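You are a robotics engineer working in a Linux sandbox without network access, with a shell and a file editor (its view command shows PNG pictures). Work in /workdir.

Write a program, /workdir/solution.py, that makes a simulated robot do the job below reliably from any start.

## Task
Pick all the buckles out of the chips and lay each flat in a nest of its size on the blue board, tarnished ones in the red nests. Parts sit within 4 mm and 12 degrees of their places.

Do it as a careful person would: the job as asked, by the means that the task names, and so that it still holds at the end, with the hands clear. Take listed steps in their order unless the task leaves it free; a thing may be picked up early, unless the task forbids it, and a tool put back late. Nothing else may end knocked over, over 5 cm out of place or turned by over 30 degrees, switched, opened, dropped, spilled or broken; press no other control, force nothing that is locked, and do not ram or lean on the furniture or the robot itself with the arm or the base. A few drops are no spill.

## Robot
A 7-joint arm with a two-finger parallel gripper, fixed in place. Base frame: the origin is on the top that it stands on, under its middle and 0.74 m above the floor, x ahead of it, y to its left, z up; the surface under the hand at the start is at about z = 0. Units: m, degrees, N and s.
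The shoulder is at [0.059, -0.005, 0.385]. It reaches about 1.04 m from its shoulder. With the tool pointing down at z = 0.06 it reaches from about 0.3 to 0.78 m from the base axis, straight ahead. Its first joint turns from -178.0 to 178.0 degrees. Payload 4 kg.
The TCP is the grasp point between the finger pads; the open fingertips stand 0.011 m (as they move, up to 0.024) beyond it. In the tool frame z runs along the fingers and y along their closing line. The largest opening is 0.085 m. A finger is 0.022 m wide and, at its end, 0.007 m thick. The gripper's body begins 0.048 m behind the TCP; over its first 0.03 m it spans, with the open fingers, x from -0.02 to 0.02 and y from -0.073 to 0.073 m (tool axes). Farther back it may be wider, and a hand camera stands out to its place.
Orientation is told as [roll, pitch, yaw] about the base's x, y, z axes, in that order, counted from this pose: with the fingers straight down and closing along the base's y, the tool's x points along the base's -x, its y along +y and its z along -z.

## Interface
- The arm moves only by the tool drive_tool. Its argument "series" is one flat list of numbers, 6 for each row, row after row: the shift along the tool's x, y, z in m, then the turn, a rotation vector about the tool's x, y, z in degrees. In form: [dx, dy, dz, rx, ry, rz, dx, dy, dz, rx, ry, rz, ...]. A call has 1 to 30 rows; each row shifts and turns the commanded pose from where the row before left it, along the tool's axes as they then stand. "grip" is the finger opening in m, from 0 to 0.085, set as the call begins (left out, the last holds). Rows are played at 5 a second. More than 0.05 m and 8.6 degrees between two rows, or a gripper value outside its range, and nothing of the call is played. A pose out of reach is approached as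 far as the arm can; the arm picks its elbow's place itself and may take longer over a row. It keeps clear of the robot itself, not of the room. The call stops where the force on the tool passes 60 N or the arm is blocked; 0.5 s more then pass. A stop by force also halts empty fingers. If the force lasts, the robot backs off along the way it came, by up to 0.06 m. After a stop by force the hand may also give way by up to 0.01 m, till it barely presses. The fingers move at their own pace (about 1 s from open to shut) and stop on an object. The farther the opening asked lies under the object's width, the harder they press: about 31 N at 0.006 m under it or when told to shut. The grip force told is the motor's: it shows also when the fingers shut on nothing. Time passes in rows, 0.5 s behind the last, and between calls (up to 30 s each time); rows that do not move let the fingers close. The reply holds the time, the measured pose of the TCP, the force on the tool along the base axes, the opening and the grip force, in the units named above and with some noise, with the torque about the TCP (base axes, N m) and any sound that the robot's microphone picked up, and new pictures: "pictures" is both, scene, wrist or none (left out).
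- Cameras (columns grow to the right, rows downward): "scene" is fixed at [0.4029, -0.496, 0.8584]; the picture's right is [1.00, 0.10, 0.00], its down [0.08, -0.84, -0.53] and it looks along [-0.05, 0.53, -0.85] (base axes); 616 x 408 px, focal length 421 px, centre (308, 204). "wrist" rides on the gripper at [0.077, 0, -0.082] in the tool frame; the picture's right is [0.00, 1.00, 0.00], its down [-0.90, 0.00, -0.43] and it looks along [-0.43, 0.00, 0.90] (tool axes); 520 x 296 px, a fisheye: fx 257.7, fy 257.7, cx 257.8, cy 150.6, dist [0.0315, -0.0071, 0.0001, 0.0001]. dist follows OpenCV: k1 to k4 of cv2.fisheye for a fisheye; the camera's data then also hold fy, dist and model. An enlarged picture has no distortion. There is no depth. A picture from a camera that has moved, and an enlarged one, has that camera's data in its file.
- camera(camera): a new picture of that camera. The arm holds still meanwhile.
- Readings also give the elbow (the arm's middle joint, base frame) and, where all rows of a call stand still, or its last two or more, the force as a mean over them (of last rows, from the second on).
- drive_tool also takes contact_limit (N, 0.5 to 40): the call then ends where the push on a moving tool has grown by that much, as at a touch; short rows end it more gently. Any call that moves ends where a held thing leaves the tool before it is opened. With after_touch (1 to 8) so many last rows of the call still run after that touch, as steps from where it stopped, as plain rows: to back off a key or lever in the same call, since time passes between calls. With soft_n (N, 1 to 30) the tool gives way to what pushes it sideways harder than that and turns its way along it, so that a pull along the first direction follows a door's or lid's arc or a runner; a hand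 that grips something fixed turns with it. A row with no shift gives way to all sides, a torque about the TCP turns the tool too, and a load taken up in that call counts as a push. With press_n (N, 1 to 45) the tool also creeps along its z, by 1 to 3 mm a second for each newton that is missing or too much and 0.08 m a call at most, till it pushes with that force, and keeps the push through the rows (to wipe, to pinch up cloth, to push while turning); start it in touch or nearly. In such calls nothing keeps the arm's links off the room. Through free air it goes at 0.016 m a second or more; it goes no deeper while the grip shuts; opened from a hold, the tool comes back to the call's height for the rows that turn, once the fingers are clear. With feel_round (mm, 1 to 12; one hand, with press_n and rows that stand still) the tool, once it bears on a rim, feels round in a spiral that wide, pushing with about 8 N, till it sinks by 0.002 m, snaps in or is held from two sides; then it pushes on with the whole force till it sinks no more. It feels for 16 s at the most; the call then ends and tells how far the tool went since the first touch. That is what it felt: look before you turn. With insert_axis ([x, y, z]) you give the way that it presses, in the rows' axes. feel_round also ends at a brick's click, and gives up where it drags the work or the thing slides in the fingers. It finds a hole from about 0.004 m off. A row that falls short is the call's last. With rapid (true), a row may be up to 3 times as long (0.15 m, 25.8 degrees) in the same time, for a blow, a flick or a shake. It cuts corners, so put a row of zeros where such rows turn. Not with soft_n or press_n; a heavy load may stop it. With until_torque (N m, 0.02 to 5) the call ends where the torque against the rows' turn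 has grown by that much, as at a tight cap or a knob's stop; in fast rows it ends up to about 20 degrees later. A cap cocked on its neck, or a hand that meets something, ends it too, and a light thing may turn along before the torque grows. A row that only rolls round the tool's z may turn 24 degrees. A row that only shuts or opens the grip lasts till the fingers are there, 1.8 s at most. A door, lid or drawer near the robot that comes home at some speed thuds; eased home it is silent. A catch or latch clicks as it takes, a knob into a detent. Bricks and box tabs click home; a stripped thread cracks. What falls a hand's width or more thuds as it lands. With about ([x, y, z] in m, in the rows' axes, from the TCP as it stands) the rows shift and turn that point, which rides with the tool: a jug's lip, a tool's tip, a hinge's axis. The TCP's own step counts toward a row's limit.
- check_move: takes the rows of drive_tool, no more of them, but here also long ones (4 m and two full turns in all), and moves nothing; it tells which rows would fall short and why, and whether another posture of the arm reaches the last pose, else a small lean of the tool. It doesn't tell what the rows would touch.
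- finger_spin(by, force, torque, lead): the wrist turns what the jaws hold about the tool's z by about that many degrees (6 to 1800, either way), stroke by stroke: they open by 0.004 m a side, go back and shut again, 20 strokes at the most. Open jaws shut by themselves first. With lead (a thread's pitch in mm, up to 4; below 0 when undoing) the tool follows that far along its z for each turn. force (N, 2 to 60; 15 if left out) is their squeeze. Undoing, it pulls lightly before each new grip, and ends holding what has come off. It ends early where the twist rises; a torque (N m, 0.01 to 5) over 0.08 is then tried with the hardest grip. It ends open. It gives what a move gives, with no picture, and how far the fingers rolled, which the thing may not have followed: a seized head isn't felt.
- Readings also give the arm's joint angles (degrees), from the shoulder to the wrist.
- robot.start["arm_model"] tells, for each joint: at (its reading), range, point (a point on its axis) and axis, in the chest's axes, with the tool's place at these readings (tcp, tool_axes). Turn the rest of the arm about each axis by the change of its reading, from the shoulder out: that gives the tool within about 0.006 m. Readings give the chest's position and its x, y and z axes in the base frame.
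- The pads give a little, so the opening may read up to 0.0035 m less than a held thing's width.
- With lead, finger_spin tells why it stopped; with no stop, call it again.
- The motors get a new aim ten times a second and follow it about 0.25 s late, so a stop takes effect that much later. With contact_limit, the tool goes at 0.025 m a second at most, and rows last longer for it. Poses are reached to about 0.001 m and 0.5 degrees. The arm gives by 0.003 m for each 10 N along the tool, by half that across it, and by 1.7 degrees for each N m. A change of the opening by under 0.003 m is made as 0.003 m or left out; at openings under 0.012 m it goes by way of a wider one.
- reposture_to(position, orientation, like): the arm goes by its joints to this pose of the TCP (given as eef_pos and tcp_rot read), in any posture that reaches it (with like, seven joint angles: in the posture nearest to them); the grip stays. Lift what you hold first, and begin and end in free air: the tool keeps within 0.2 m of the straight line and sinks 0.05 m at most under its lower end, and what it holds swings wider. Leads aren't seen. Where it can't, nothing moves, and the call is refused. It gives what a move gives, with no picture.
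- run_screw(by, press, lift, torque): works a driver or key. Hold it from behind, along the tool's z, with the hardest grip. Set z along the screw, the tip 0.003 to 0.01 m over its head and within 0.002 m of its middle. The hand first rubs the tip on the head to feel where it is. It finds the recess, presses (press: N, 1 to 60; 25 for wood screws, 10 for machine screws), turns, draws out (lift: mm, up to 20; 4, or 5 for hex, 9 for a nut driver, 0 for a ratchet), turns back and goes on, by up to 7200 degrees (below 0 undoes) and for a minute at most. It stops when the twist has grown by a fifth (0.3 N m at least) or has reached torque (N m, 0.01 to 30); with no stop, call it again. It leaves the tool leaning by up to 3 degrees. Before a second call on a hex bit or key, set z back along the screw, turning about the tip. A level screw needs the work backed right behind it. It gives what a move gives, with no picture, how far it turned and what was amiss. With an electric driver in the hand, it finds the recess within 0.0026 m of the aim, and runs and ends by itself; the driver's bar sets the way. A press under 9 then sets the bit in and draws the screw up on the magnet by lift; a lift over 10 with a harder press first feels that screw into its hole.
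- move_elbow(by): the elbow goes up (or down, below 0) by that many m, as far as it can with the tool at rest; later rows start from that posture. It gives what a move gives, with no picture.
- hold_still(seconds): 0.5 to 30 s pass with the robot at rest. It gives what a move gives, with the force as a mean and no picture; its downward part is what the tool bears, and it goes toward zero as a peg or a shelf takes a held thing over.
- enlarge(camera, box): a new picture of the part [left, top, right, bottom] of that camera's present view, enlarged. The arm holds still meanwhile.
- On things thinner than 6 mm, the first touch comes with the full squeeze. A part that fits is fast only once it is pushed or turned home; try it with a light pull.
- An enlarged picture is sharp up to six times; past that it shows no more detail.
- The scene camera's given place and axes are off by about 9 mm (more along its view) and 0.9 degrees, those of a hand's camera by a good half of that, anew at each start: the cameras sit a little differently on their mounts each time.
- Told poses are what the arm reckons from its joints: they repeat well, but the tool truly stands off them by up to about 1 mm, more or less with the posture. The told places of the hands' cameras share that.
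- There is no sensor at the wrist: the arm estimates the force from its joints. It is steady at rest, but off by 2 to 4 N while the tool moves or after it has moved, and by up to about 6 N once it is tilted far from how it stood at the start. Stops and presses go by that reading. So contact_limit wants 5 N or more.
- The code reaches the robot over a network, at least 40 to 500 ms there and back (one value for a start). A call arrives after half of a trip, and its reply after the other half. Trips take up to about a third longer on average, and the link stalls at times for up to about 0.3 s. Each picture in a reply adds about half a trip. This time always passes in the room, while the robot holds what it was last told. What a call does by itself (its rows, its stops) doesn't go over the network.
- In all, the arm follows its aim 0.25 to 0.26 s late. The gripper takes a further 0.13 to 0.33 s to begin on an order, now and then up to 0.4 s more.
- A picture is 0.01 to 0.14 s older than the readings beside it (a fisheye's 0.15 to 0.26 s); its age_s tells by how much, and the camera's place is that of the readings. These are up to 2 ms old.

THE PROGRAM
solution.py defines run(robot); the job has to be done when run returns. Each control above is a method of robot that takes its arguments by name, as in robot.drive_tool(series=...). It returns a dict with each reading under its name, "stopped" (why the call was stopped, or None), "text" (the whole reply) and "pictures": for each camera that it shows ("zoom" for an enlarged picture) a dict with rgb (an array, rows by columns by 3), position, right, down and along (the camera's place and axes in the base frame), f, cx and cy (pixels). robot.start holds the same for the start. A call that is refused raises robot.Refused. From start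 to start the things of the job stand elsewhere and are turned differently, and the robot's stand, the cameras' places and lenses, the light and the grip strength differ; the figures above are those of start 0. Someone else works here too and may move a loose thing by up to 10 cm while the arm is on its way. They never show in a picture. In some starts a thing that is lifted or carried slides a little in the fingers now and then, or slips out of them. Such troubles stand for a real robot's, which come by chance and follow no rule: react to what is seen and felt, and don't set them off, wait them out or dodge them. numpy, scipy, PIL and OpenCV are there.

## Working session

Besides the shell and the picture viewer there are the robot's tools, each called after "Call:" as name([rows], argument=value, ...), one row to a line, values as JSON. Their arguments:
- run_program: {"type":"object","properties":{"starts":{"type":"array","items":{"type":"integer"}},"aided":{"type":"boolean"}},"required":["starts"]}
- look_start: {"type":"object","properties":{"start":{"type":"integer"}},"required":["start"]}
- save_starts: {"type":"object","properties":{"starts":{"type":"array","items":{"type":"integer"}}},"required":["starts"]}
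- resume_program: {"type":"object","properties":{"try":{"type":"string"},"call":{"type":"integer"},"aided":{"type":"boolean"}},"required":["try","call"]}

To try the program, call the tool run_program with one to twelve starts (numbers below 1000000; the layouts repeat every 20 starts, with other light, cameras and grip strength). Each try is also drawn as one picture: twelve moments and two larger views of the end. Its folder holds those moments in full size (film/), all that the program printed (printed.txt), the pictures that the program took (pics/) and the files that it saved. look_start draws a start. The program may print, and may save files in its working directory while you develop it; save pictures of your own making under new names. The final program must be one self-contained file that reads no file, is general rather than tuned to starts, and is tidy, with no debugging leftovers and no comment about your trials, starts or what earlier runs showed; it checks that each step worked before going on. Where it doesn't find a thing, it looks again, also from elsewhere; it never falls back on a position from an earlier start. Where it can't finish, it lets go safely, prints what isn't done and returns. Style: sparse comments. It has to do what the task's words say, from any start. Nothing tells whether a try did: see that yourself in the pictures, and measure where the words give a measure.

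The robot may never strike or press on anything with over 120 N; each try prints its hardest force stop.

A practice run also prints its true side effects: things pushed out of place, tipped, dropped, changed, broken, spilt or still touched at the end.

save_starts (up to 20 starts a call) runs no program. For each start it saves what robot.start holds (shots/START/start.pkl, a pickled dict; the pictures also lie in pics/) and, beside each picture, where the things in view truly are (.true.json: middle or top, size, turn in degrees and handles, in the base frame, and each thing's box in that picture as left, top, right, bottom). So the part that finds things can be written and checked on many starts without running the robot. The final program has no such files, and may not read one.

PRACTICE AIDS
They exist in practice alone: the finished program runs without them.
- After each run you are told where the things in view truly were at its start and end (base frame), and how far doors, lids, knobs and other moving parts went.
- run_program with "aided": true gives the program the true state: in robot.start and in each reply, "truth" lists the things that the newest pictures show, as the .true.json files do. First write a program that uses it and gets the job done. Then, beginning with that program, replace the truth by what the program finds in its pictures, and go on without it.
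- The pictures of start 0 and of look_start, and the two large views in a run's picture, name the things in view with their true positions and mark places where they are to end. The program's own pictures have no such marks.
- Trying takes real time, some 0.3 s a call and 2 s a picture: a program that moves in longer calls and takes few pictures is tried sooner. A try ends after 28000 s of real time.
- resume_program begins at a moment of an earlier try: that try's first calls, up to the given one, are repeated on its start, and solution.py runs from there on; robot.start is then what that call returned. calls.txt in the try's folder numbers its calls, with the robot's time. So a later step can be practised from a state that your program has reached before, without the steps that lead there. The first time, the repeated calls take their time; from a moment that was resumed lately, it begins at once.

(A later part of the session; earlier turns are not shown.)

```bash
cd /workdir && cat src/e_buckle.py src/f_arm.py
```

```text
# ---------------------------------------------------------------- buckles

# Outline and slots of the large buckle in mm: half width, ends along y, corner radii. The tab is at +y.
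CONTOURS = [(22.3, -26.5, 26.5, 8.1, 13.7), (15.2, 6.1, 11.15, 2.2, 2.2),
            (16.3, -4.3, 1.1, 2.2, 2.2), (16.2, -21.3, -9.3, 3.2, 3.2)]
METAL_CONTRAST = 0.035
MAP_STEP = 0.7 * MM
FLIPPED = Pose(R=about('y', 180))


class Shape:
    """The edges of a buckle, which is a slightly arched plate."""

    def __init__(self, size):
        loops = [rounded(*contour, 1.8) for contour in CONTOURS]
        flat = np.vstack([points for points, _ in loops])
        normals = np.vstack([n * (1 if i == 0 else -1) for i, (_, n) in enumerate(loops)])
        along = flat[:, 1] / 26.5
        self.scale = SIZES[size][0] / 45
        self.upper = np.c_[flat, 2.4 - 2.0 * along ** 2 - 0.63 * along ** 4] * self.scale
        self.lower = self.upper - 2.7 * self.scale * UP
        self.normals = np.c_[normals, np.zeros(len(flat))]
        self.tangents = np.cross(UP, self.normals)
        self.outer = np.arange(len(flat)) < len(loops[0][0])
        self.metal = self.upper - 1.6 * self.scale * self.normals
        self.rim = np.vstack([self.upper[self.outer], self.lower[self.outer]])


SHAPES = {size: Shape(size) for size in SIZES}


class Buckle:
    def __init__(self, size, pose):
        self.size, self.pose, self.shape = size, pose, SHAPES[size]
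        self.score, self.covered, self.tarnish = 0.0, 0.0, 0.0
        self.tries, self.misses, self.shoves, self.guesses = 0, 0, 0, []
        self.clean = False  # known to be face up and free of chips

    def exposed(self, view):
        """Which edge points the picture could show, and which of them are not under a chip."""
        metal = self.pose(self.shape.metal)
        shown = view.shows(metal) & view.shows(self.pose(self.shape.upper))
        return shown, shown & (view.sample(view.colour('chip'), view.project(metal)) < 0.5)

    def faces(self, view):
        shape = self.shape
        return (shape.upper, shape.lower) if self.pose.local(view.pose.p)[2] > 0 else (shape.lower, shape.upper)

    def edges(self, view):
        near, far = self.faces(view)
        free = self.exposed(view)[1]
        wall = free & ((unit(self.pose.local(view.pose.p) - far) * self.shape.normals).sum(1) > 0.25)
        return np.vstack([near[free], far[wall]]), np.vstack([self.shape.tangents[free], self.shape.tangents[wall]])

    def fit(self, views, reaches, shift=0.003, depth=0.003, tilt=0.2):
        edges = [(view, view.pose, *self.edges(view)) for view in views]

        def moved(x):
            return Pose(self.pose.p + x[:3], turn(x[3:]) @ self.pose.R)

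        def model(x):
            pose = moved(x)
            return [(view, camera, pose(points), tangents @ pose.R.T) for view, camera, points, tangents in edges]

        self.pose = moved(fit_edges(model, np.zeros(6), [shift, shift, depth, tilt, tilt, 0.15],
                                    np.array(reaches) * MM, METAL_CONTRAST))
        return self.judge(views)

    def judge(self, views):
        """Scores the pose from below 0 to about 1 by the edges that the pictures show at it."""
        scores, covered, tarnish = [], [], []
        for view in views:
            shown, free = self.exposed(view)
            tangents = self.shape.tangents[free] @ self.pose.R.T
            near, far = (edge_support(view, self.pose(face[free]), tangents, METAL_CONTRAST) for face in self.faces(view))
            wall = (unit(self.pose.local(view.pose.p)) * self.shape.normals[free]).sum(1) > 0
            support = np.where(wall, np.maximum(near, (near + 2 * far) / 3), near)
            scores.append((1.4 * (support - 0.3).sum() - 0.08 * (shown & ~free).sum()) / max(shown.sum(), 0.7 * len(shown)))
            covered.append(1 - free.sum() / max(shown.sum(), 1))
            tarnish.append(view.sample(view.colour('tarnish'), view.project(self.pose(self.shape.metal[free]))).mean()
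                         if free.any() else 0)
        self.score, self.covered, self.tarnish = np.mean(scores), np.mean(covered), np.mean(tarnish)
        return self

    def at(self, pose):
        moved = copy.copy(self)
        moved.pose = pose
        return moved

    def refit(self, views, **spread):
        return self.at(self.pose).fit(views, (1.5, 1.0, 0.8), **spread).fit(views, (0.6, 0.5, 0.4), **spread)

    def expect(self, seat, short, farthest):
        """Notes that the buckle should lie so far short of the seat, and may lie anywhere up to the farthest."""
        self.pose, self.misses = seat @ resting(short), 0
        self.guesses = [seat @ resting(s) for s in np.arange(-0.002, farthest + 0.007, 0.002)]

    def by_guesses(self, views):
        """The fits that keep to the height and tilt of a guess, which a slanted look could not tell."""
        fits = [(guess, self.at(guess).refit(views, depth=0.0003, tilt=0.03)) for guess in self.guesses]
        return [fit for guess, fit in fits if abs(guess.local(fit.pose.p)[1]) < 1.6 * MM and abs(fit.pose.p[2] - guess.p[2]) < MM]

    @property
    def face_up(self):
        return self.pose.R[2, 2] > 0

    @property
    def frame(self):
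        """The pose with z on the side that is up."""
        return self.pose if self.face_up else self.pose @ FLIPPED

    @property
    def kind(self):
        return 'tarnished' if self.size == 'small' and self.tarnish > 0.055 else self.size

    def __repr__(self):  # DEV
        return f'<{self.kind} {(self.pose.p / MM).round(1)} yaw {self.pose.yaw:.1f} tilt {self.pose.tilt:.1f} s {self.score:.2f} c {self.covered:.2f} b {self.tarnish:.2f}>'  # DEV


def direction_field(view, grid):
    """The picture's edges on the grid, as strength times the cosine and sine of twice their direction."""
    pixels = view.project(grid)
    blur = max(0.5, 0.35 * np.linalg.norm(pixels[1, 0] - pixels[0, 0]))
    image = view.sample(cv2.GaussianBlur(np.log(view.rgb + 20), (0, 0), blur), pixels)
    gy, gx = np.gradient(image, axis=(0, 1))
    field = np.dstack([(gx * gx - gy * gy).mean(2), 2 * (gx * gy).mean(2)])
    energy = (gx * gx + gy * gy).mean(2)
    field /= (energy + 0.15 * cv2.GaussianBlur(energy, (0, 0), 2) + 0.05 ** 2)[..., None]
    coloured = np.maximum(view.colour('chip'), view.colour('board'))
    open_to_view = view.shows(grid.reshape(-1, 3)).reshape(grid.shape[:2])
    return field * (open_to_view * (1 - cv2.erode(view.sample(coloured, pixels), np.ones((3, 3)))))[..., None]


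def templates(size, slanted):
    """Maps from a buckle's plane to the grid, for all turns and, if slanted, foreshortenings."""
    squeezes = [(1, 0)] + [(0.87, a) for a in range(0, 180, 45)] * slanted + [(0.74, a) for a in range(0, 180, 30)] * slanted
    for (factor, direction), yaw in itertools.product(squeezes, range(0, 360, 6 if size == 'small' else 5)):
        along = about('z', direction)[:2, 0]
        yield (np.eye(2) - (1 - factor) * np.outer(along, along)) @ about('z', yaw)[:2, :2]


def poses_for(shape, mapping, centre, eye):
    """The level pose for a plain turn, else the two tilted ones that look like the mapping from the eye."""
    u, factors, vt = np.linalg.svd(mapping)
    level = np.eye(3)
    level[:2, :2] = u @ vt
    if factors[1] > 0.99:
        return [Pose(centre - shape.scale * UP, level)]
    sight, axis = unit(eye - centre), np.r_[u[:, 0], 0]
    facing = turn(swing(UP, sight))
    slant = np.arccos(np.clip(factors[1] * np.sqrt(1 - (sight[:2] @ u[:, 1]) ** 2), 0, 1))
    return [Pose(centre - shape.scale * UP, facing @ turn(axis * s * slant) @ level) for s in (-1, 1)]


def search(view, centre, half, sizes, slanted=('small',), places=12, choices=2):
    """The buckles that the picture shows round the centre, the clearest first."""
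    grid = floor_grid(centre, half + 0.036, MAP_STEP, centre[2])
    count, side = len(grid), fft.next_fast_len(len(grid), True)
    spectrum = fft.rfft2(cv2.GaussianBlur(direction_field(view, grid), (0, 0), 0.7).astype(np.float32).transpose(2, 0, 1), (side, side))
    margin = int(0.036 / MAP_STEP)
    inner = (slice(margin, count - margin),) * 2
    proposals = []
    for size in sizes:
        shape, mappings = SHAPES[size], list(templates(size, size in slanted))
        best, which = np.full((2, count - 2 * margin, count - 2 * margin), -1.0), np.zeros((2, *grid[inner].shape[:2]), int)
        for index, mapping in enumerate(mappings):
            tangents = unit(shape.tangents[:, :2] @ mapping.T)
            column, row = np.round(-shape.upper[:, :2] @ mapping.T / MAP_STEP).astype(int).T
            stamp = np.zeros((2, side, side), np.float32)
            stamp[:, row, column] = tangents[:, 1] ** 2 - tangents[:, 0] ** 2, -2 * tangents[:, 0] * tangents[:, 1]
            score = fft.irfft2((spectrum * fft.rfft2(stamp)).sum(0), (side, side))[inner] / len(tangents)
            layer = int(np.linalg.det(mapping) < 0.99)
            which[layer][score > best[layer]] = index
            np.maximum(best[layer], score, out=best[layer])
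        for scores, indices in zip(best, which):
            for row, column in zip(*np.nonzero((scores == cv2.dilate(scores, np.ones((5, 5)))) & (scores > 0.09))):
                proposals.append((scores[row, column] * (shape.scale / MM) ** 0.5, size,
                                  mappings[indices[row, column]], grid[inner][row, column]))
    proposals.sort(key=lambda proposal: -proposal[0])
    found, tried = [], []
    for _, size, mapping, place in proposals:
        if len(tried) >= places * choices:
            break
        if (sum(apart(place, other) < 0.012 for other in tried) >= choices
                or any(b.score > 0.55 and apart(place, b.pose.p) < 0.6 * SIZES[b.size][1] for b in found)):
            continue
        tried.append(place)
        for pose in poses_for(SHAPES[size], mapping, place, view.pose.p):
            found.append(Buckle(size, pose).fit([view], (1.3, 1.0, 0.8), depth=0.002))
            found[-1].fit([view], (0.7, 0.5), depth=0.002)
    return distinct(found)


def find_held(view, expected):
    """The buckle in the fingers, which may have slid and swung between the pads."""
    points, tangents = (part[::2] for part in (expected.shape.upper, expected.shape.tangents))
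    shifts = np.array([(x, 0, z) for x in range(-8, 9) for z in range(-6, 9, 2)]) * MM @ view.tool.R.T
    seen = expected.exposed(view)[0][::2]
    proposals = []
    for pitch in range(-35, 36, 7):
        pose = Pose(expected.pose.p, turn(view.tool.R[:, 1] * np.radians(pitch)) @ expected.pose.R)
        _, normals = view.outline(pose(points[seen]), tangents[seen] @ pose.R.T)
        strength = view.edge_strength(view.project(pose(points[seen]) + shifts[:, None]), normals)
        support = (strength ** 2 / (strength ** 2 + METAL_CONTRAST ** 2)).sum(1)
        proposals += [(support[i], pose.shifted(shifts[i])) for i in np.argsort(support)[-2:]]
    poses = [expected.pose] + [pose for _, pose in sorted(proposals, key=lambda proposal: -proposal[0])[:4]]
    return max((expected.at(pose).refit([view], depth=0.002) for pose in poses), key=lambda buckle: buckle.score)


def stray_chips(view, centre, half, buckles=()):
    """Chips on the table round the centre, as poses with y across their least width."""
    grid = floor_grid(centre, half, MM, 0.004)
    pixels, points = view.project(grid), grid.reshape(-1, 3)
    redness, seen = view.sample(view.colour('redness'), pixels), view.shows(points).reshape(grid.shape[:2])
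    odd = ~seen | (redness > np.median(redness) + 0.065) | (redness < np.median(redness) - 0.16)
    for buckle in buckles:
        outline = cv2.convexHull(view.project(buckle.pose(1.12 * buckle.shape.rim)).astype(np.int32))
        odd &= view.sample(cv2.fillConvexPoly(np.zeros(view.rgb.shape[:2], np.float32), outline, 1), pixels) < 0.5
    odd = cv2.morphologyEx(odd.astype(np.uint8), cv2.MORPH_OPEN, np.ones((3, 3)))
    odd |= view.sample(view.colour('chip'), pixels) > 0.5
    count, labels = cv2.connectedComponents(np.pad(odd, 1, constant_values=1))
    chips = []
    for label in range(2, count):
        blob = grid[labels[1:-1, 1:-1] == label]
        if 25 < len(blob) and np.ptp(blob, axis=0).max() < 0.04:
            R = min((about('z', yaw) for yaw in range(0, 180, 6)), key=lambda R: np.ptp(blob @ R[:, 1]))
            chips.append(Pose(R @ ((blob @ R).min(0) + (blob @ R).max(0)) / 2, R))
    return chips


def distinct(buckles):
    kept = []
    for buckle in sorted(buckles, key=lambda b: -b.score):
        if all(apart(buckle.pose.p, k.pose.p) > 0.35 * (SIZES[k.size][0] + SIZES[buckle.size][0]) for k in kept):
            kept.append(buckle)
    return kept


# ---------------------------------------------------------------- moving and looking

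class Setback(Exception):
    """A step did not work; the job can go on from a new look."""


class Arm:
    def __init__(self, robot, room):
        self.robot, self.room = robot, room
        self.reply = robot.start
        self.mount, self.gains = np.zeros(6), np.ones(3)
        self.held, self.held_width = None, 0.0
        self.way_back = []
        self.random = np.random.default_rng(0)
        self.wound = 180 + self.reply['joint angles'][6]
        self.track_winding()

    @property
    def pose(self):
        R = Rotation.from_euler('xyz', self.reply['tcp_rot'], degrees=True).as_matrix()
        return Pose(self.reply['eef_pos'], R @ DOWN)

    @property
    def tip(self):
        return self.pose((0, 0, fingertip(self.opening)))

    @property
    def opening(self):
        return float(np.clip(self.reply['width'], 0, WIDE_OPEN))

    @property
    def lost(self):
        return self.held is not None and self.opening < self.held_width - 3.5 * MM

    def track_winding(self, path=()):
        for pose in [*path, self.pose]:
            self.wound += wrap(winding(pose) - self.wound)

    def follow(self, path, rest=0, grip=None, **options):
        """Drives through the poses; returns why it stopped short, if it did."""
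        if grip is not None:
            options['grip'] = float(np.clip(grip, 0, WIDE_OPEN))
        rows = rows_along(self.pose, path) + [[0.0] * 6] * rest
        for i in range(0, len(rows), 30):
            try:
                self.reply = self.robot.drive_tool(series=sum(rows[i:i + 30], []), **options)
            except self.robot.Refused as refusal:
                raise Setback(refusal)
            options.pop('grip', None)
            done = path[i:i + 30]
            stopped = self.reply['stopped'] or ('the buckle has slipped out' if self.lost else None)
            if stopped and done:
                misses = [np.linalg.norm(p.p - self.pose.p) + 0.1 * np.linalg.norm(p.R - self.pose.R) for p in done]
                done = done[:int(np.argmin(misses))]
            self.track_winding(done)
            note('    at', self.pose.p.round(4), self.reply['tcp_rot'], 'h', round(self.wound), 'q', np.round(self.reply['joint angles']).astype(int), 'F', self.reply['force'], 'w', self.reply['width'], self.reply['grip_force'], 'e', ((self.pose.p - [self.pose, *done][-1].p) / MM).round(1), (stopped or '')[:140], '' if stopped or not done or np.linalg.norm(self.pose.p - done[-1].p) < 0.002 else ('SHORT', [(k, str(v)[:150]) for k, v in self.reply.items() if k not in robot_keys(self)]))  # DEV
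            if stopped:
                return stopped
        return None

    def move(self, goal, step=0.03, **options):
        return self.follow(between(self.pose, goal, step, 6), **options)

    def move_through(self, stops, step=0.012, **options):
        return self.follow([p for a, b in zip([self.pose, *stops], stops) for p in between(a, b, step, 6)], **options)

    def back_out(self):
        """Leaves a narrow place by the way noted for it."""
        if self.way_back:
            self.insist(self.move_through(self.way_back))
            self.way_back = []

    def settle(self, goal, step=0.01, tolerance=0.4 * MM, **options):
        for _ in range(3):
            miss = self.pose.inverse() @ goal
            if np.linalg.norm(miss.p) < tolerance and np.linalg.norm(turn_vector(miss.R)) < 0.006:
                break
            stopped = self.move(goal, step, rest=1, **options)
            if stopped:
                return stopped
        return None

    def skim(self, first, last):
        """Pushes as low as the first pose toward the last, and higher each time that a wall stops it."""
        back = unit((first.p - last.p) * (1, 1, 0))
        for _ in range(4):
            if self.settle(first, MM, 0.35 * MM, contact_limit=6):
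                self.move(self.pose.shifted(MM * UP), rest=1)
                first = self.pose
            level, height = last.at_height(first.p[2]), self.pose.p[2]
            stopped = self.move_through([level.shifted(0.004 * back), level.shifted(-MM * UP)], 0.002, rest=1, contact_limit=7)
            left, place = max((self.pose.p - last.p) @ back, 0), self.pose
            note('    stroke', round((height - last.p[2] + OVER_WALL) / MM, 1), 'to', round((place.p[2] - last.p[2] + OVER_WALL) / MM, 1), 'left', round(left / MM, 1), 'F', round(self.reply['force'] @ back, 1), 'stop' * bool(stopped))  # DEV
            self.move(place.shifted((0.003 + left * (not stopped)) * back + 1.5 * MM * UP), 0.004, rest=1)
            if not stopped and left < 1.5 * MM:
                return
            first = Pose(place.p + 0.004 * back, last.R).at_height(max(height + 0.5 * MM, last.p[2]))

    def grip(self, opening):
        return self.follow([], rest=2, grip=opening)

    def can_follow(self, path):
        """Asks the controller; long paths are thinned to the rows that it takes."""
        keep = np.unique(np.linspace(0, len(path) - 1, min(len(path), 30)).round().astype(int))
        try:
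            reply = self.robot.check_move(series=sum(rows_along(self.pose, [path[i] for i in keep]), []))
        except self.robot.Refused:
            return False
        if reply.get('would fall short'): note('    check:', str(reply['would fall short'])[:160])  # DEV
        return not reply.get('would fall short')

    def routes(self, goal, end, opening):
        """Free ways to the goal that end with this winding: straight, or through stops that grow from both ends."""
        load = self.held.pose(self.held.shape.rim[::4]) if self.held else np.zeros((0, 3))
        first, last = (self.pose, self.wound), (goal, end)
        margins = [(pose.p, self.room.clearance(pose, opening, load) - MM) for pose in (self.pose, goal)]

        def free(pose):
            margin = min(0.012, *(gap + 0.1 * np.linalg.norm(pose.p - place) for place, gap in margins))
            return within_reach(pose) and self.room.clearance(pose, opening, load) > margin

        def linked(a, b):
            poses = way_between(a, b, 0.018, 4)[:-1]
            return all(map(free, poses[2::4] + poses[::4] + poses[1::2]))

        def reaching(tree, stop):
            near = tree[:1] + sorted(tree[1:], key=lambda branch: effort(branch[-1], stop))[:2]
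            return next((branch for branch in near if linked(branch[-1], stop)), None)

        if linked(first, last):
            yield way_between(first, last)
        heads, tails = [[first]], [[last]]
        for spread in (0.02, 0.04, 0.06, 0.09, 0.12):
            for stop in filter(lambda stop: free(stop[0]), stops_between(first, last, 40, spread, self.random)):
                head, tail = reaching(heads, stop), reaching(tails, stop)
                if head and tail:
                    stops = [*head, stop, *tail[::-1]]
                    yield [pose for a, b in zip(stops, stops[1:]) for pose in way_between(a, b)]
                elif head or tail:
                    (heads if head else tails).append([*(head or tail), stop])

    def route(self, goal, then=(), opening=None):
        """A way to the goal from which the arm can go on through the further poses, or None."""
        onward = [p for a, b in zip([goal, *then], then) for p in between(a, b, 0.03, 8)]
        ends = [end for end in winding(goal) + np.array([-360, 0, 360]) if -25 < end < 400]
        for end in sorted(ends, key=lambda end: abs(end - self.wound) + 8 * max(0, 25 - end) + 5 * max(0, end - 365)):
            for path in itertools.islice(self.routes(goal, end, self.opening if opening is None else opening), 2):
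                if self.can_follow(path + onward):
                    return path
        return None

    def drive(self, path, rest, grip):
        """Follows a route in stages and lifts the elbow where it sags, so that the forearm keeps off the card."""
        sheet = self.room.sheet
        while path:
            close = sheet.gap(np.array([wrist_of(pose) for pose in path[:12]])) < 0.1 if sheet else [False]
            count = max(3, np.argmax(close)) if any(close) else 12
            stopped = self.follow(path[:count], rest * (count >= len(path)), grip)
            if stopped:
                return stopped
            path, grip = path[count:], None
            sag = (SHOULDER + high_elbow(self.pose))[2] - self.reply['elbow'][2]
            leeway = self.room.gap(np.array([self.reply['elbow']]))[0]
            if sag > (0.02 if any(close) else np.clip(0.4 * leeway, 0.04, 0.18)):
                with contextlib.suppress(self.robot.Refused):
                    self.reply = self.robot.move_elbow(by=float(min(sag, 0.3)))
                note('    elbow', round(sag, 3), 'to', round((SHOULDER + high_elbow(self.pose))[2] - self.reply['elbow'][2], 3), np.round(self.reply['joint angles']).astype(int), self.reply['t'], self.reply['stopped'])  # DEV
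        return None

    def travel(self, goal, then=(), grip=None):
        """Goes to the goal if there is a way."""
        path = self.route(goal, then, grip)
        if path:
            self.insist(self.drive(path, 1, grip))
        return bool(path)

    def reach(self, options):
        """Of pairs of a journey and its purpose, makes the first journey that has a way, if need be from the plain posture."""
        tried = []
        for journey, purpose in options:
            if self.travel(*journey):
                return purpose
            tried.append((journey, purpose))
        if tried:
            self.straighten()
        return next((purpose for journey, purpose in tried if self.travel(*journey)), None)

    @property
    def flipped(self):
        joints = self.reply['joint angles']
        return joints[1] < 0 or abs(joints[2]) > 110 or abs(joints[4]) > 90

    def straighten(self):
        """Takes the plain posture again, high over the tray."""
        joints = self.reply['joint angles']  # DEV
        place, heading = self.room.tray.pose((0, -0.03, 0.27)), lean_and_heading(self.pose.R)[1]
        if any(self.travel(Pose(place, aimed(heading + turn_by))) for turn_by in (0, 90, -90)):
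            side = float(bearing(place - SHOULDER))
            with contextlib.suppress(self.robot.Refused):
                self.reply = self.robot.reposture_to(position=place.tolist(), orientation=[0, 0, wrap(side + 180)],
                                                     like=[side, 20, 0, 110, 0, 50, 0])
                self.wound = 180
            self.track_winding()
        note('STRAIGHTEN', np.round(joints), np.round(self.reply['joint angles']), self.reply['stopped'])  # DEV

    @staticmethod
    def insist(stopped):
        if stopped:
            raise Setback(stopped)

    def view_of(self, reply, name):
        self.shot = reply  # DEV
        return View(reply['pictures'][name], self.pose, self.opening, self.mount, self.gains)

    def wide_view(self):
        return self.view_of(self.robot.camera(camera='wrist'), 'wrist')

    def close_view(self, point, radius):
        """An enlarged wrist picture of a ball round the point."""
        lens = View(self.robot.start['pictures']['wrist'])
        camera = self.pose @ CAMERA
        half = int(np.clip(lens.f * np.arctan(radius / np.linalg.norm(point - camera.p)), 44, lens.size[1] // 2))
        x, y = np.clip(lens.project(point, camera), half, lens.size - half).astype(int).tolist()
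        return self.view_of(self.robot.enlarge(camera='wrist', box=[x - half, y - half, x + half, y + half]), 'zoom')

    def viewpoints(self, point, distance, heading=None, slant=0.0):
        """Tool poses that show the point above the fingers; slant is the wished angle from straight down."""
        heading = lean_and_heading(self.pose.R)[1] if heading is None else heading
        sight = CAMERA.R @ about('x', 10)[:, 2]
        options = sorted((abs(change) + 3 * abs(extra) + 200 * (scale - 1), change, extra, scale)
                         for change in range(-180, 180, 15) for extra in (0, -10, 10, 20, 30, 45, 60, -20, -30)
                         for scale in (1, 1.25, 1.6))
        for _, change, extra, scale in options:
            R = aimed(heading + change, 15.5 - slant - extra)
            tool = Pose(point - R @ (CAMERA.p + sight * distance * scale), R)
            if (within_reach(tool) and 10 < winding(tool) and self.room.clearance(tool, WIDE_OPEN) > 0.015
                    and not hidden(tool(CAMERA.p), point + 0.02 * np.r_[np.eye(3)[:2], -np.eye(3)[:2]], [BASE_PLATE]).any()):
                yield tool

    def face(self, point, distance, heading=None, slant=0.0):
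        for tool in itertools.islice(self.viewpoints(point, distance, heading, slant), 0, 40, 4):
            path = self.route(tool, opening=WIDE_OPEN)
            if path and not self.drive(path, 2, WIDE_OPEN):
                return
        raise Setback('no place to look from')

    def look_at(self, point, distance, radius, heading=None, slant=0.0):
        self.face(point, distance, heading, slant)
        return self.close_view(point, radius)
```

```bash
cd /workdir && cat src/g_grip.py
```

```text
# ---------------------------------------------------------------- grips

PLAY = 0.006
SQUEEZE = 0.007
SHORTFALLS = np.array([0, 5, 8, 11, 14, 23, 26, 29, 36, 40, 44]) * MM


class Grip:
    """Where the hand stands in a buckle's frame.

    The fingers close across the heading; their deepest point lies along it from the middle, and sink lower."""

    def __init__(self, size, heading, lean, along, sink):
        rim, R = SHAPES[size].rim, aimed(heading, lean)
        self.size, self.heading, self.lean, self.along, self.sink = size, heading, lean, along, sink
        across = rim @ R[:, 1]
        self.width = np.ptp(across) + 0.25 * MM
        tip = fingertip(self.width)
        deepest = about('z', heading) @ (along, 0, -sink) + R[:, 1] * (across.max() + across.min()) / 2
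        self.tool = Pose(deepest - R @ (-PAD * np.clip(lean / 25, -1, 1), 0, tip), R)
        local = self.tool.local(rim)
        depth = np.minimum(PAD - abs(local[:, 0]), tip - local[:, 2])
        sides = [across > across.max() - 0.2 * MM, across < across.min() + 0.2 * MM]
        self.bite = min(depth[side].max() for side in sides)
        self.span = min((depth[side] > 0.2 * MM).sum() for side in sides) * 0.9 * SHAPES[size].scale

    @property
    def weakness(self):
        return (max(0, 3.5 - self.bite / MM) + 0.25 * max(0, 8 - self.span / MM)
                + (abs(self.along) / SIZES[self.size][1] * 3) ** 2)

    def __repr__(self):  # DEV
        return f'<grip h {self.heading:.0f} lean {self.lean:.0f} along {self.along / MM:.1f} sink {self.sink / MM:.1f} bite {self.bite / MM:.1f} span {self.span / MM:.1f}>'  # DEV


def ways_out(room, tool, openings):
    """Poses through which the hand gets from just above the board into free air, the farthest first."""
    beyond = BASE_PLATE[1, :2] - tool.p[:2]
    for back in (UP, -tool.R[:, 2], unit(-tool.R[:, 2] * (1, 1, 0)), np.eye(3)[beyond.argmin()]):
        for reach in (0.04, 0.025):
            way = [tool.shifted(reach * back + 0.01 * UP), tool.shifted(reach * back), tool.shifted(reach / 3 * back)]
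            if all(room.admits(pose, *openings) for pose in way):
                return way[:2]
    return None


class Placement:
    """How a hand that holds a buckle so brings it to a nest, or short of it where the base plate is in the way."""

    def __init__(self, room, nest, hold, width, short=0.0):
        self.nest, self.short, self.way = nest, short, None
        seated = room.board.pose @ nest.seat @ Pose((0, short, 0)) @ hold.inverse()
        openings = (width, width + PLAY)
        tips = seated(np.vstack([Hand.at(opening).tips for opening in openings]))
        self.clear = max(WALL_TOP - tips[:, 2].min(), WALL_TOP - REST) + 1.2 * MM
        self.drop = max(room.rise(tips), (WALL_TOP - REST) * (short > 0), 0) + 0.4 * MM
        near, release = seated.shifted(self.clear * UP), seated.shifted(self.drop * UP)
        if room.admits(near, width) and room.admits(release, *openings):
            out = ways_out(room, near, openings)
            if out:
                self.way = [*out, near, release]
                tightest = min(room.body_gap(tool, width + PLAY) for tool in self.way)
                self.cost = (self.drop / 0.003 + (short > 0) * 5 + (short > 0.032) * 1 + short / 0.008
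                             + max(0, 0.006 - tightest) / MM)


def best_placement_in(room, nest, hold, width):
    """The cheapest placement, or None. Only small buckles are laid short: they bridge the walls."""
    options = []
    for short in SHORTFALLS if nest.size == 'small' else [0]:
        placement = Placement(room, nest, hold, width, short)
        options += [placement] * bool(placement.way)
        if options and (len(options) == 3 or options[0].cost < 7):
            break
    return min(options, key=lambda option: option.cost, default=None)


def diagonals(size):
    rim = SHAPES[size].upper[:, :2]
    spans = rim[:, None] - rim[None]
    longest = spans.reshape(-1, 2)[np.linalg.norm(spans, axis=2).argmax()]
    return [sign * bearing(longest) + side for sign in (1, -1) for side in (90, -90)]


def table_grips(size):
    """The grips that can be taken of a buckle on the table, the firmest first."""
    half, sink = SIZES[size][1] / 2, SIZES[size][2] / 2
    grips = [Grip(size, heading, lean, along * half, sink) for heading in (90, 270, 0, 180)
             for lean in (0, 35, 40, 44, 47, 50, 54, 58, 62) for along in np.arange(-0.375, 0.55, 0.125)]
    grips += [Grip(size, heading + off, lean, 0, sink) for heading in diagonals(size) for off in (-4, 0, 4)
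              for lean in range(39, 64, 4)]
    return sorted((grip for grip in grips if grip.bite > 1.1 * MM), key=lambda grip: grip.weakness)


def nest_grips(room, nest):
    """The table grips with which a buckle gets to the nest, the best first, with their costs."""
    if nest.grips is None:
        options = []
        for grip in table_grips(nest.size):
            if len(options) > 5 and grip.weakness > min(cost for cost, _ in options) + 1:
                break
            placement = best_placement_in(room, nest, grip.tool.inverse(), grip.width)
            if placement:
                options.append((grip.weakness + placement.cost + max(0, grip.lean - 50) / 10, grip))
        nest.grips = sorted(options, key=lambda option: option[0])[:12]
        note('grips for', nest.kind, (nest.place[:2] / MM).round(), [(round(c, 1), g) for c, g in nest.grips[:1]])  # DEV
    return nest.grips


def pick_grips(room, buckle, views, others):
    """The grips for a buckle wherever it lies, the best first, each with the tool's pose and the chips in its way."""
    frame, size, options = buckle.frame, buckle.size, []
    unseen = 0.25 * room.tray.holds(frame.p)
    for heading in (90, 270, 0, 180):
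        down = -frame.R[2] @ about('z', heading)
        upright = np.degrees(np.arctan2(-down[0], -down[2]))
        for extra, along, sink in itertools.product((0, 15, 30, 45), np.arange(-0.75, 0.8, 0.125), (0, MM, 2.5 * MM)):
            grip = Grip(size, heading, upright + extra, along * SIZES[size][1] / 2, SIZES[size][2] / 2 + sink)
            tool = frame @ grip.tool
            if grip.bite < 1.1 * MM or not within_reach(tool):
                continue
            hand = Hand.at(grip.width + PLAY)
            soles = tool(hand.soles)
            rise = room.rise(tool(hand.tips))
            if rise > 1.2 * MM:
                continue
            seen = colour_map(views, 'chip', np.c_[soles[:, :2], np.maximum(soles[:, 2], 0.012)][None])[0][0]
            chips = ((unseen + seen) * np.maximum(CHIP_TOP - soles[:, 2], 0)).mean() / MM
            crowded = sum(box_gap(other.pose.local(soles), np.outer((-0.5, 0.5), SIZES[other.size]) - [[0, 0, 0.01], [0, 0, 0]]).min() < MM
                          for other in others if apart(other.pose.p, frame.p) < 0.08)
            cost = (grip.weakness + 0.7 * chips + 4 * crowded + extra / 20 + 4 * abs(tool.R[2, 1])
                    + 1.5 * (heading % 180 == 0) + 0.3 * (heading == 270) + 0.3 * abs(along))
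            options.append((cost, grip, tool.shifted(max(rise - 0.3 * MM, 0) * UP), chips))
    return [option[1:] for option in sorted(options, key=lambda option: option[0])]


def approach(tool):
    """The direction nearest to straight up that runs along the pads."""
    return unit(UP - tool.R[:, 1] * tool.R[2, 1])


def flat_lean(hold):
    """The lean of the hand at which a buckle held so lies level."""
    return np.degrees(np.arctan2(hold.R[0, 2], -hold.R[2, 2]))


def shove_ways(room, start, end):
    """Poses that bring the shut fingertips' leading edge from the start to the end, as square to that line as can be."""
    direction, tips = unit((end - start) * (1, 1, 0)), Hand.at(0).tips
    choices = itertools.product(range(-60, 61, 3), (40, 45, 50, 55, 58, 61, 63, 65, 66, 67, 68))
    ways = []
    for skew, lean in choices:
        R = aimed(room.board.pose.yaw + 90 + skew, lean)
        points = tips @ R.T
        lowest = points[:, 2].min()
        low = points[points[:, 2] < lowest + 1.5 * MM]
        lead = low[low @ direction > (low @ direction).max() - 0.6 * MM].mean(0)
        first, last = (Pose(point - (lead[0], lead[1], lowest), R) for point in (start, end))
        if room.admits(last, 0) and room.admits(first, 0):
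            tightest = min(room.body_gap(pose, 0) for pose in (first, last))
            ways.append((abs(skew) + abs(lean - 50) / 3 + 4 * max(0, 6 - tightest / MM), len(ways), first, last))
    for _, _, first, last in sorted(ways):
        above = first.at_height(last.p[2] + 0.002)
        out = ways_out(room, above, (0,))
        if out:
            yield [*out, above, first, last]


def resting(short):
    """How a buckle lies that is so far short of its seat: seated, tipped in, or across the walls."""
    shorts = np.array([2.4, 2.5, 12, 18.5, 19.5, 26, 44]) * MM
    lift, tilt = np.interp(short, shorts, (0, 3.7, 4.2, 5.6, 6, 6, 5)), np.interp(short, shorts, (0, 12, 14, 18, 4, 0, -5))
    return Pose((0, short, lift * MM), about('x', tilt))
```

```bash
cd /workdir && sed -n 1,300p src/h_job.py
```

```text
# ---------------------------------------------------------------- the job

KINDS = ('large', 'medium', 'small', 'tarnished')
STATIONS = [(x, y) for y in (-0.23, -0.27) for x in (0.40, 0.47, 0.33, 0.54)]
MOST_TRIES, MOST_SHOVES, MOST_STEPS = 16, 8, 250
HIGHEST_DROP = 0.011


class Job:
    def __init__(self, robot):
        self.room = Room()
        self.arm = Arm(robot, self.room)
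        self.loose = []
        self.littered, self.steps = False, 0

    def open_nests(self, kind=None):
        return [nest for nest in self.room.board.nests if not nest.buckle and kind in (None, nest.kind)]

    def free_nests(self, kind):
        """The open nests that no loose buckle lies on."""
        board = self.room.board
        return [nest for nest in self.open_nests(kind) if not any(
            (np.abs(board.pose.local(b.pose(b.shape.rim))[:, :2] - nest.place[:2]) < nest.half - MM).all(1).any()
            for b in self.loose)]

    def on_table(self, buckle):
        return self.room.ground(buckle.pose.p[None])[0] == 0

    def has_to_wait(self, buckle):
        """Whether no nest is free for a buckle that is in nobody's way."""
        return not self.free_nests(buckle.kind) and self.room.board.height(buckle.pose.p[None])[0] == 0

    # -------- finding things

    def find_kit(self):
        arm, room = self.arm, self.room
        scene = View(arm.robot.start['pictures']['scene'])
        room.tray = Tray.find([scene])
        arm.insist(arm.move(arm.pose.at_height(max(0.34, arm.pose.p[2]))))
        places = [room.tray.pose((0, -0.02, 0.32))] if room.tray else []
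        views = []
        for place in places + [about('z', angle) @ (0.45, 0, 0.34) for angle in (0, 30, -30, -60)]:
            for heading in (240, 180, 130):
                if arm.travel(Pose(place, aimed(bearing(place - SHOULDER) + heading)), grip=WIDE_OPEN):
                    views.append(arm.wide_view())
            room.tray, room.board = Tray.find(views), Board.find(views + [scene])
            if room.tray and room.board:
                room.sheet = Sheet(room.board)
                arm.gains = room.tray.gains(views)
                if self.calibrate():
                    room.tray.align(views, (0.005, 0.002))
                    return
            room.board = None
        raise Setback('the tray and the board were not found')

    def calibrate(self):
        arm, board = self.arm, self.room.board
        views = [arm.look_at(board.pose((*place, SEAT)), 0.24, 0.105, board.pose.yaw + heading, slant)
                 for heading, place, slant in ((180, (0.06, 0.0), 15), (270, (0.0, 0.05), 0),
                                               (90, (-0.03, 0.05), 0), (0, (0.07, 0.05), 15))]
        if not board.calibrate(views, arm.mount):
            return False
        self.room.sheet = Sheet(board)
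        views = []
        for x in (0.0, 0.25):
            arm.face(board.pose((x, 0.17, 0.03)), 0.42, board.pose.yaw + 90, 30)
            views.append(arm.wide_view())
        self.room.sheet.align(views)
        note('sheet', board.pose.local(self.room.sheet.foot.p).round(3), round(wrap(self.room.sheet.foot.yaw - board.pose.yaw), 1))  # DEV
        return True

    def scan(self, centre, heading=None, slant=0.0, least=0.25):
        """Looks round the centre and adds the buckles there to the loose ones; tells whether any was new."""
        room, centre = self.room, np.array([*centre[:2], 0.0])
        centre[2] = 0.017 if room.ground(centre[None])[0] else 0.003
        try:
            view = self.arm.look_at(centre, 0.34, 0.1, heading, slant)
        except Setback:
            return False
        seated = [nest.buckle for nest in room.board.nests if nest.buckle]

        def is_new(buckle):
            place = buckle.pose.p
            needed = least if room.tray.holds(place) else 0.42 + 0.16 * any(apart(b.pose.p, place) < 0.04 for b in seated)
            return (buckle.score > needed and room.sheet.gap(np.linspace(place, view.pose.p)).min() > 0.004
                    and not any(b.size == buckle.size and apart(b.pose.p, place) < 0.008 for b in self.loose + seated))

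        sizes = sorted({nest.size for nest in self.open_nests()})
        found = list(filter(is_new, search(view, centre, 0.085, sizes, places=14)))
        for buckle in found:
            buckle.clean = self.steps == 0
        self.loose = distinct(self.loose + found)
        return any(buckle in self.loose for buckle in found)

    def scan_round(self, point):
        """Looks for a buckle that has left this place."""
        for shift in ((0, 0), (1, 1), (1, -1), (-1, 1), (-1, -1)):
            if self.scan(point[:2] + 0.075 * np.array(shift)):
                return

    def survey_tray(self, turn_by=0, slant=0.0, least=0.25):
        tray = self.room.tray.pose
        for x, y in ((-1, 1), (0, 1), (1, 1), (1, -1), (0, -1), (-1, -1)):
            self.scan(tray((0.112 * x, 0.064 * y, 0)), tray.yaw - 90 + turn_by, slant, least)
        note('survey', len(self.loose), *[f'\n   {b}' for b in self.loose])  # DEV

    def survey_table(self):
        """Looks over the board and the table round it and the tray."""
        room = self.room
        places = [room.board.pose((x, y, 0)) for x in np.arange(-0.24, 0.7, 0.16) for y in (0.08, -0.08, -0.24)]
        for place in sorted(places, key=lambda place: apart(place, room.board.pose((0.15, -0.05, 0)))):
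            if len(self.loose) < len(self.open_nests()) and not room.tray.holds(place, 0.04) and np.hypot(*place[:2]) > 0.15:
                self.scan(place)

    def rake(self, offset):
        """Draws the shut fingers through the chips, which brings buried buckles up."""
        arm, tray = self.arm, self.room.tray.pose
        for y in np.arange(-0.09, 0.1, 0.045) + offset:
            first, last = (Pose(tray((x, y, fingertip(0) + 0.008)), aimed(tray.yaw - 90)) for x in (-0.13, 0.13))
            if arm.travel(first.shifted(0.03 * UP), [first, last], grip=0):
                arm.move(first, 0.004, contact_limit=10)
                arm.move(last, 0.005, contact_limit=15)
                arm.insist(arm.move(arm.pose.shifted(0.035 * UP)))

    def look_for_buckles(self, round_number):
        if round_number >= 3:
            self.rake(0.011 * (-1) ** round_number)
        self.survey_tray(-70 * (round_number % 3), 15 * (round_number % 3), 0.2 if round_number else 0.25)
        if round_number in (1, 3):
            self.survey_table()

    def inspect(self, expected):
        """The buckle as close looks find it, with the pictures."""
        arm, size, views, candidates = self.arm, expected.size, [], [expected]

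        def likelihood(candidate):
            turned = expected.clean and candidate.pose.R[:, 1] @ expected.pose.R[:, 1] < 0
            return candidate.score + 0.12 * (candidate in guessed) - 0.15 * turned

        looks = [(0, 0), (50, 20), (-100, 20)]
        for turn_by, slant in looks[expected.tries // 3 % 2:][:2]:
            heading = lean_and_heading(arm.pose.R)[1] + turn_by
            views.append(arm.look_at(expected.pose.p, 0.15, 0.75 * SIZES[size][1] + 0.012, heading, slant))
            keep(self, 'inspect', expected, views[-1])  # DEV
            guessed, candidates = expected.by_guesses(views), [buckle.refit(views) for buckle in candidates]
            if max(map(likelihood, guessed + candidates)) < 0.75:
                found = search(views[-1], expected.pose.p, 0.018, [size], [size], places=3, choices=3)
                candidates += [expected.at(buckle.pose).refit(views) for buckle in found]
            buckle = max(guessed + candidates, key=likelihood)
            note('  seen', buckle, 'guessed' * (buckle in guessed), round(max(b.score for b in candidates), 2), truth(self, buckle.pose.p))  # DEV
            if buckle.score > 0.6:
                break
        return buckle, views

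    def check_side(self, buckle, views):
        """The buckle with the side up that its arch shows in slanted looks."""
        heading, lead = lean_and_heading(self.arm.pose.R)[1], 0
        heading += wrap(2 * (buckle.frame.yaw - heading)) / 2
        for turn_by in (0, 90, 180, 270):
            views.append(self.arm.look_at(buckle.pose.p, 0.15, 0.75 * SIZES[buckle.size][1] + 0.02, heading + turn_by, 40))
            keep(self, 'side', buckle, views[-1])  # DEV
            up, down = (max(buckle.at(pose.shifted(z * UP)).refit(views[-1:]).score for z in (-MM, 0, MM))
                        for pose in (buckle.frame, buckle.frame @ FLIPPED))
            lead += up - down
            note('  side', 'up', round(up, 2), 'down', round(down, 2))  # DEV
            if abs(lead) > 0.1 and max(up, down) > 0.66:
                break
        return buckle.at(buckle.frame if lead > 0 else buckle.frame @ FLIPPED).refit(views)

    def examine(self, buckle, views):
        """A buckle on the table, with the side that is up and whether it is clear of chips."""
        buckle = self.check_side(buckle, views)
        chips = stray_chips(views[-1], buckle.pose.p, 0.75 * SIZES[buckle.size][1] + 0.03, [buckle])
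        self.littered |= bool(chips)
        buckle.clean = (buckle.frame.tilt < 6 and
                        all(apart(chip.p, buckle.pose.p) > 0.65 * SIZES[buckle.size][1] + 0.015 for chip in chips))
        note('  examined', buckle, 'chips', len(chips), 'clean', buckle.clean)  # DEV
        if buckle.clean:
            level = Pose((*buckle.pose.p[:2], SIZES[buckle.size][2] / 2), about('z', buckle.frame.yaw))
            buckle.pose = level if buckle.face_up else level @ FLIPPED
        return buckle

    # -------- moving one buckle

    def handle(self, expected):
        """Brings a buckle one step on; wherever it ends up it is among the loose ones until it is seen seated."""
        room, board = self.room, self.room.board
        expected.tries += 1
        buckle, views = self.inspect(expected)
        missing = buckle.score < (0.2 if room.tray.holds(buckle.pose.p) else 0.35)
        if missing and expected.guesses and expected.misses < 2:
            expected.misses += 1
            return
        self.loose.remove(expected)
        if missing:
            if expected.score > 0.35 or expected.guesses:
                self.scan_round(expected.pose.p)
            return
        self.loose.append(buckle)
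        for nest in self.open_nests(buckle.kind):
            if apart(board.pose(nest.place), buckle.pose.p) > 0.048:
                continue
            lying = (board.seen_in(views[-1], buckle.pose.p) @ nest.seat).inverse() @ buckle.pose
            note('  by nest', (nest.place[:2] / MM).round(), (lying.p / MM).round(1), round(lying.yaw, 1), round(lying.tilt, 1), truth(self, buckle.pose.p, nest))  # DEV
            if (abs(lying.p) < np.array([2.8, 2.8, 2.3]) * MM).all() and lying.tilt < 6 and abs(lying.yaw) < 8:
                if not buckle.clean:
                    self.loose[-1] = buckle = self.check_side(buckle, views)
                if buckle.face_up:
                    nest.buckle, buckle.clean = buckle, True
                    self.loose.remove(buckle)
                    return
            elif buckle.shoves < MOST_SHOVES and self.shove(buckle, nest, lying):
                return
        if self.on_table(buckle):
            self.loose[-1] = buckle = self.examine(buckle, views)
        if self.has_to_wait(buckle):
            return
        nest = self.pick(buckle, views)
        if not (self.arm.held.clean and buckle.face_up and self.place(nest)):
            self.set_down()

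    def target(self, kind):
        """The free nest of that kind that is easiest to reach and has been tried least."""
        nests = [nest for nest in self.free_nests(kind) if nest_grips(self.room, nest)]
        return min(nests, key=lambda nest: (nest.tries // 3, nest.grips[0][0]), default=None)

    def grip_options(self, buckle, views):
        """Grips with their tool poses and the nest that they are meant for, the best first."""
        if self.on_table(buckle) and buckle.clean:
            nest = self.target(buckle.kind)
            if not buckle.face_up:
                grips = [Grip(buckle.size, heading, 62, 0, SIZES[buckle.size][2] / 2) for heading in (90, 270)]
                yield from ((None, grip, buckle.frame @ grip.tool) for grip in grips)
            elif nest:
                grips = [grip for cost, grip in nest.grips if cost < nest.grips[0][0] + 2]
                skip = nest.tries // 2 % len(grips)
                yield from ((nest, grip, buckle.pose @ grip.tool) for grip in grips[skip:] + grips[:skip])
        others = [other for other in self.loose if other is not buckle]
        options = pick_grips(self.room, buckle, views, others)
        for grip, tool, _ in options[4 * (buckle.misses % 4):][:90:3]:
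            yield None, grip, tool

    def pick(self, buckle, views):
        """Lifts the buckle; returns the nest that the grip was chosen for, if any."""
        arm, room = self.arm, self.room
        options = ((nest, grip, tool, tool.shifted(0.035 * approach(tool))) for nest, grip, tool in self.grip_options(buckle, views))
        choice = arm.reach(itertools.islice((
            ((hover, [tool], grip.width + 0.03), (nest, grip, tool, hover)) for nest, grip, tool, hover in options
            if room.admits(tool, grip.width, grip.width + PLAY) and room.admits(hover, grip.width + PLAY)), 15))
        if not choice:
            raise Setback('no grip in reach')
        nest, grip, tool, hover = choice
        note('  grip', grip, 'for', nest and (nest.place[:2] / MM).round())  # DEV
        view = arm.close_view(buckle.pose.p, 0.75 * SIZES[buckle.size][1] + 0.008)
        again = buckle.refit([view], shift=0.002, depth=0.0005, tilt=0.03)
        note('  again', again)  # DEV
        if again.score < 0.35 * buckle.score:
            raise Setback('the buckle has moved')
        shift = (again.pose.p - buckle.pose.p) * (1, 1, 0)
        tool, lying = tool.shifted(shift), buckle.pose.shifted(shift)
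        above = tool.shifted(0.012 * approach(tool))
        arm.way_back = [hover]
        arm.follow([], rest=1, grip=grip.width + PLAY)
        arm.insist(arm.settle(above, contact_limit=15))
        arm.move(tool, 0.003, rest=2, contact_limit=16)
        arm.grip(grip.width - SQUEEZE)
        note('  closed', round(arm.opening / MM, 1), 'of', round(grip.width / MM, 1), 'high', round((arm.pose.p - tool.p) @ approach(tool) / MM, 1))  # DEV
        if abs(arm.opening - grip.width) > 1.6 * MM:
            arm.grip(max(grip.width, arm.opening) + PLAY)
            buckle.misses += 1
            raise Setback('the fingers missed')
        hold, buckle.shoves, buckle.guesses = arm.pose.inverse() @ lying, 0, []
        self.loose.remove(buckle)
        arm.held, arm.held_width = buckle.at(Pose(hold.p * (1, 0, 1), hold.R)), arm.opening
        in_tray = room.tray.holds(lying.p)
        if in_tray and (buckle.misses or buckle.covered > 0.03
                        or tool(Hand.at(grip.width).soles)[:, 2].min() < CHIP_TOP - 0.5 * MM):
            arm.held.clean = False
        arm.back_out()
        if in_tray:
            if not arm.held.clean:
                self.shed()
            self.check_hold(0.15)
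        return nest

    def shed(self):
        """Tips the held buckle over the tray, so that chips on it fall back."""
        arm, room = self.arm, self.room
        start, centre = arm.pose, arm.pose(arm.held.pose.p)
        inside = room.tray.pose(room.tray.pose.local(centre).clip((-0.12, -0.08, 0.05), (0.12, 0.08, 0.05)))
        for slope, turn_by in itertools.product((55, -40), (0, 45, -45, 90, -90, 135, -135, 180)):
            R = aimed(lean_and_heading(start.R)[1] + turn_by, np.clip(wrap(2 * flat_lean(arm.held.pose)) / 2 + slope, -40, 60))
            tipped = Pose(inside - R @ arm.held.pose.p, R)
            if (abs(R[2] @ arm.held.pose.R[:, 2]) < 0.8 and room.admits(tipped, arm.opening)
                    and 10 < winding(tipped) < 350 and arm.travel(tipped)):
                arm.insist(arm.follow([tipped.shifted(s * 0.006 * R[:, 0]) for s in (1, -1, 1, -1, 0)], rest=2))
                return

    def check_hold(self, doubt):
        """Measures where the buckle sits in the fingers; a change has to gain more score than doubt."""
```

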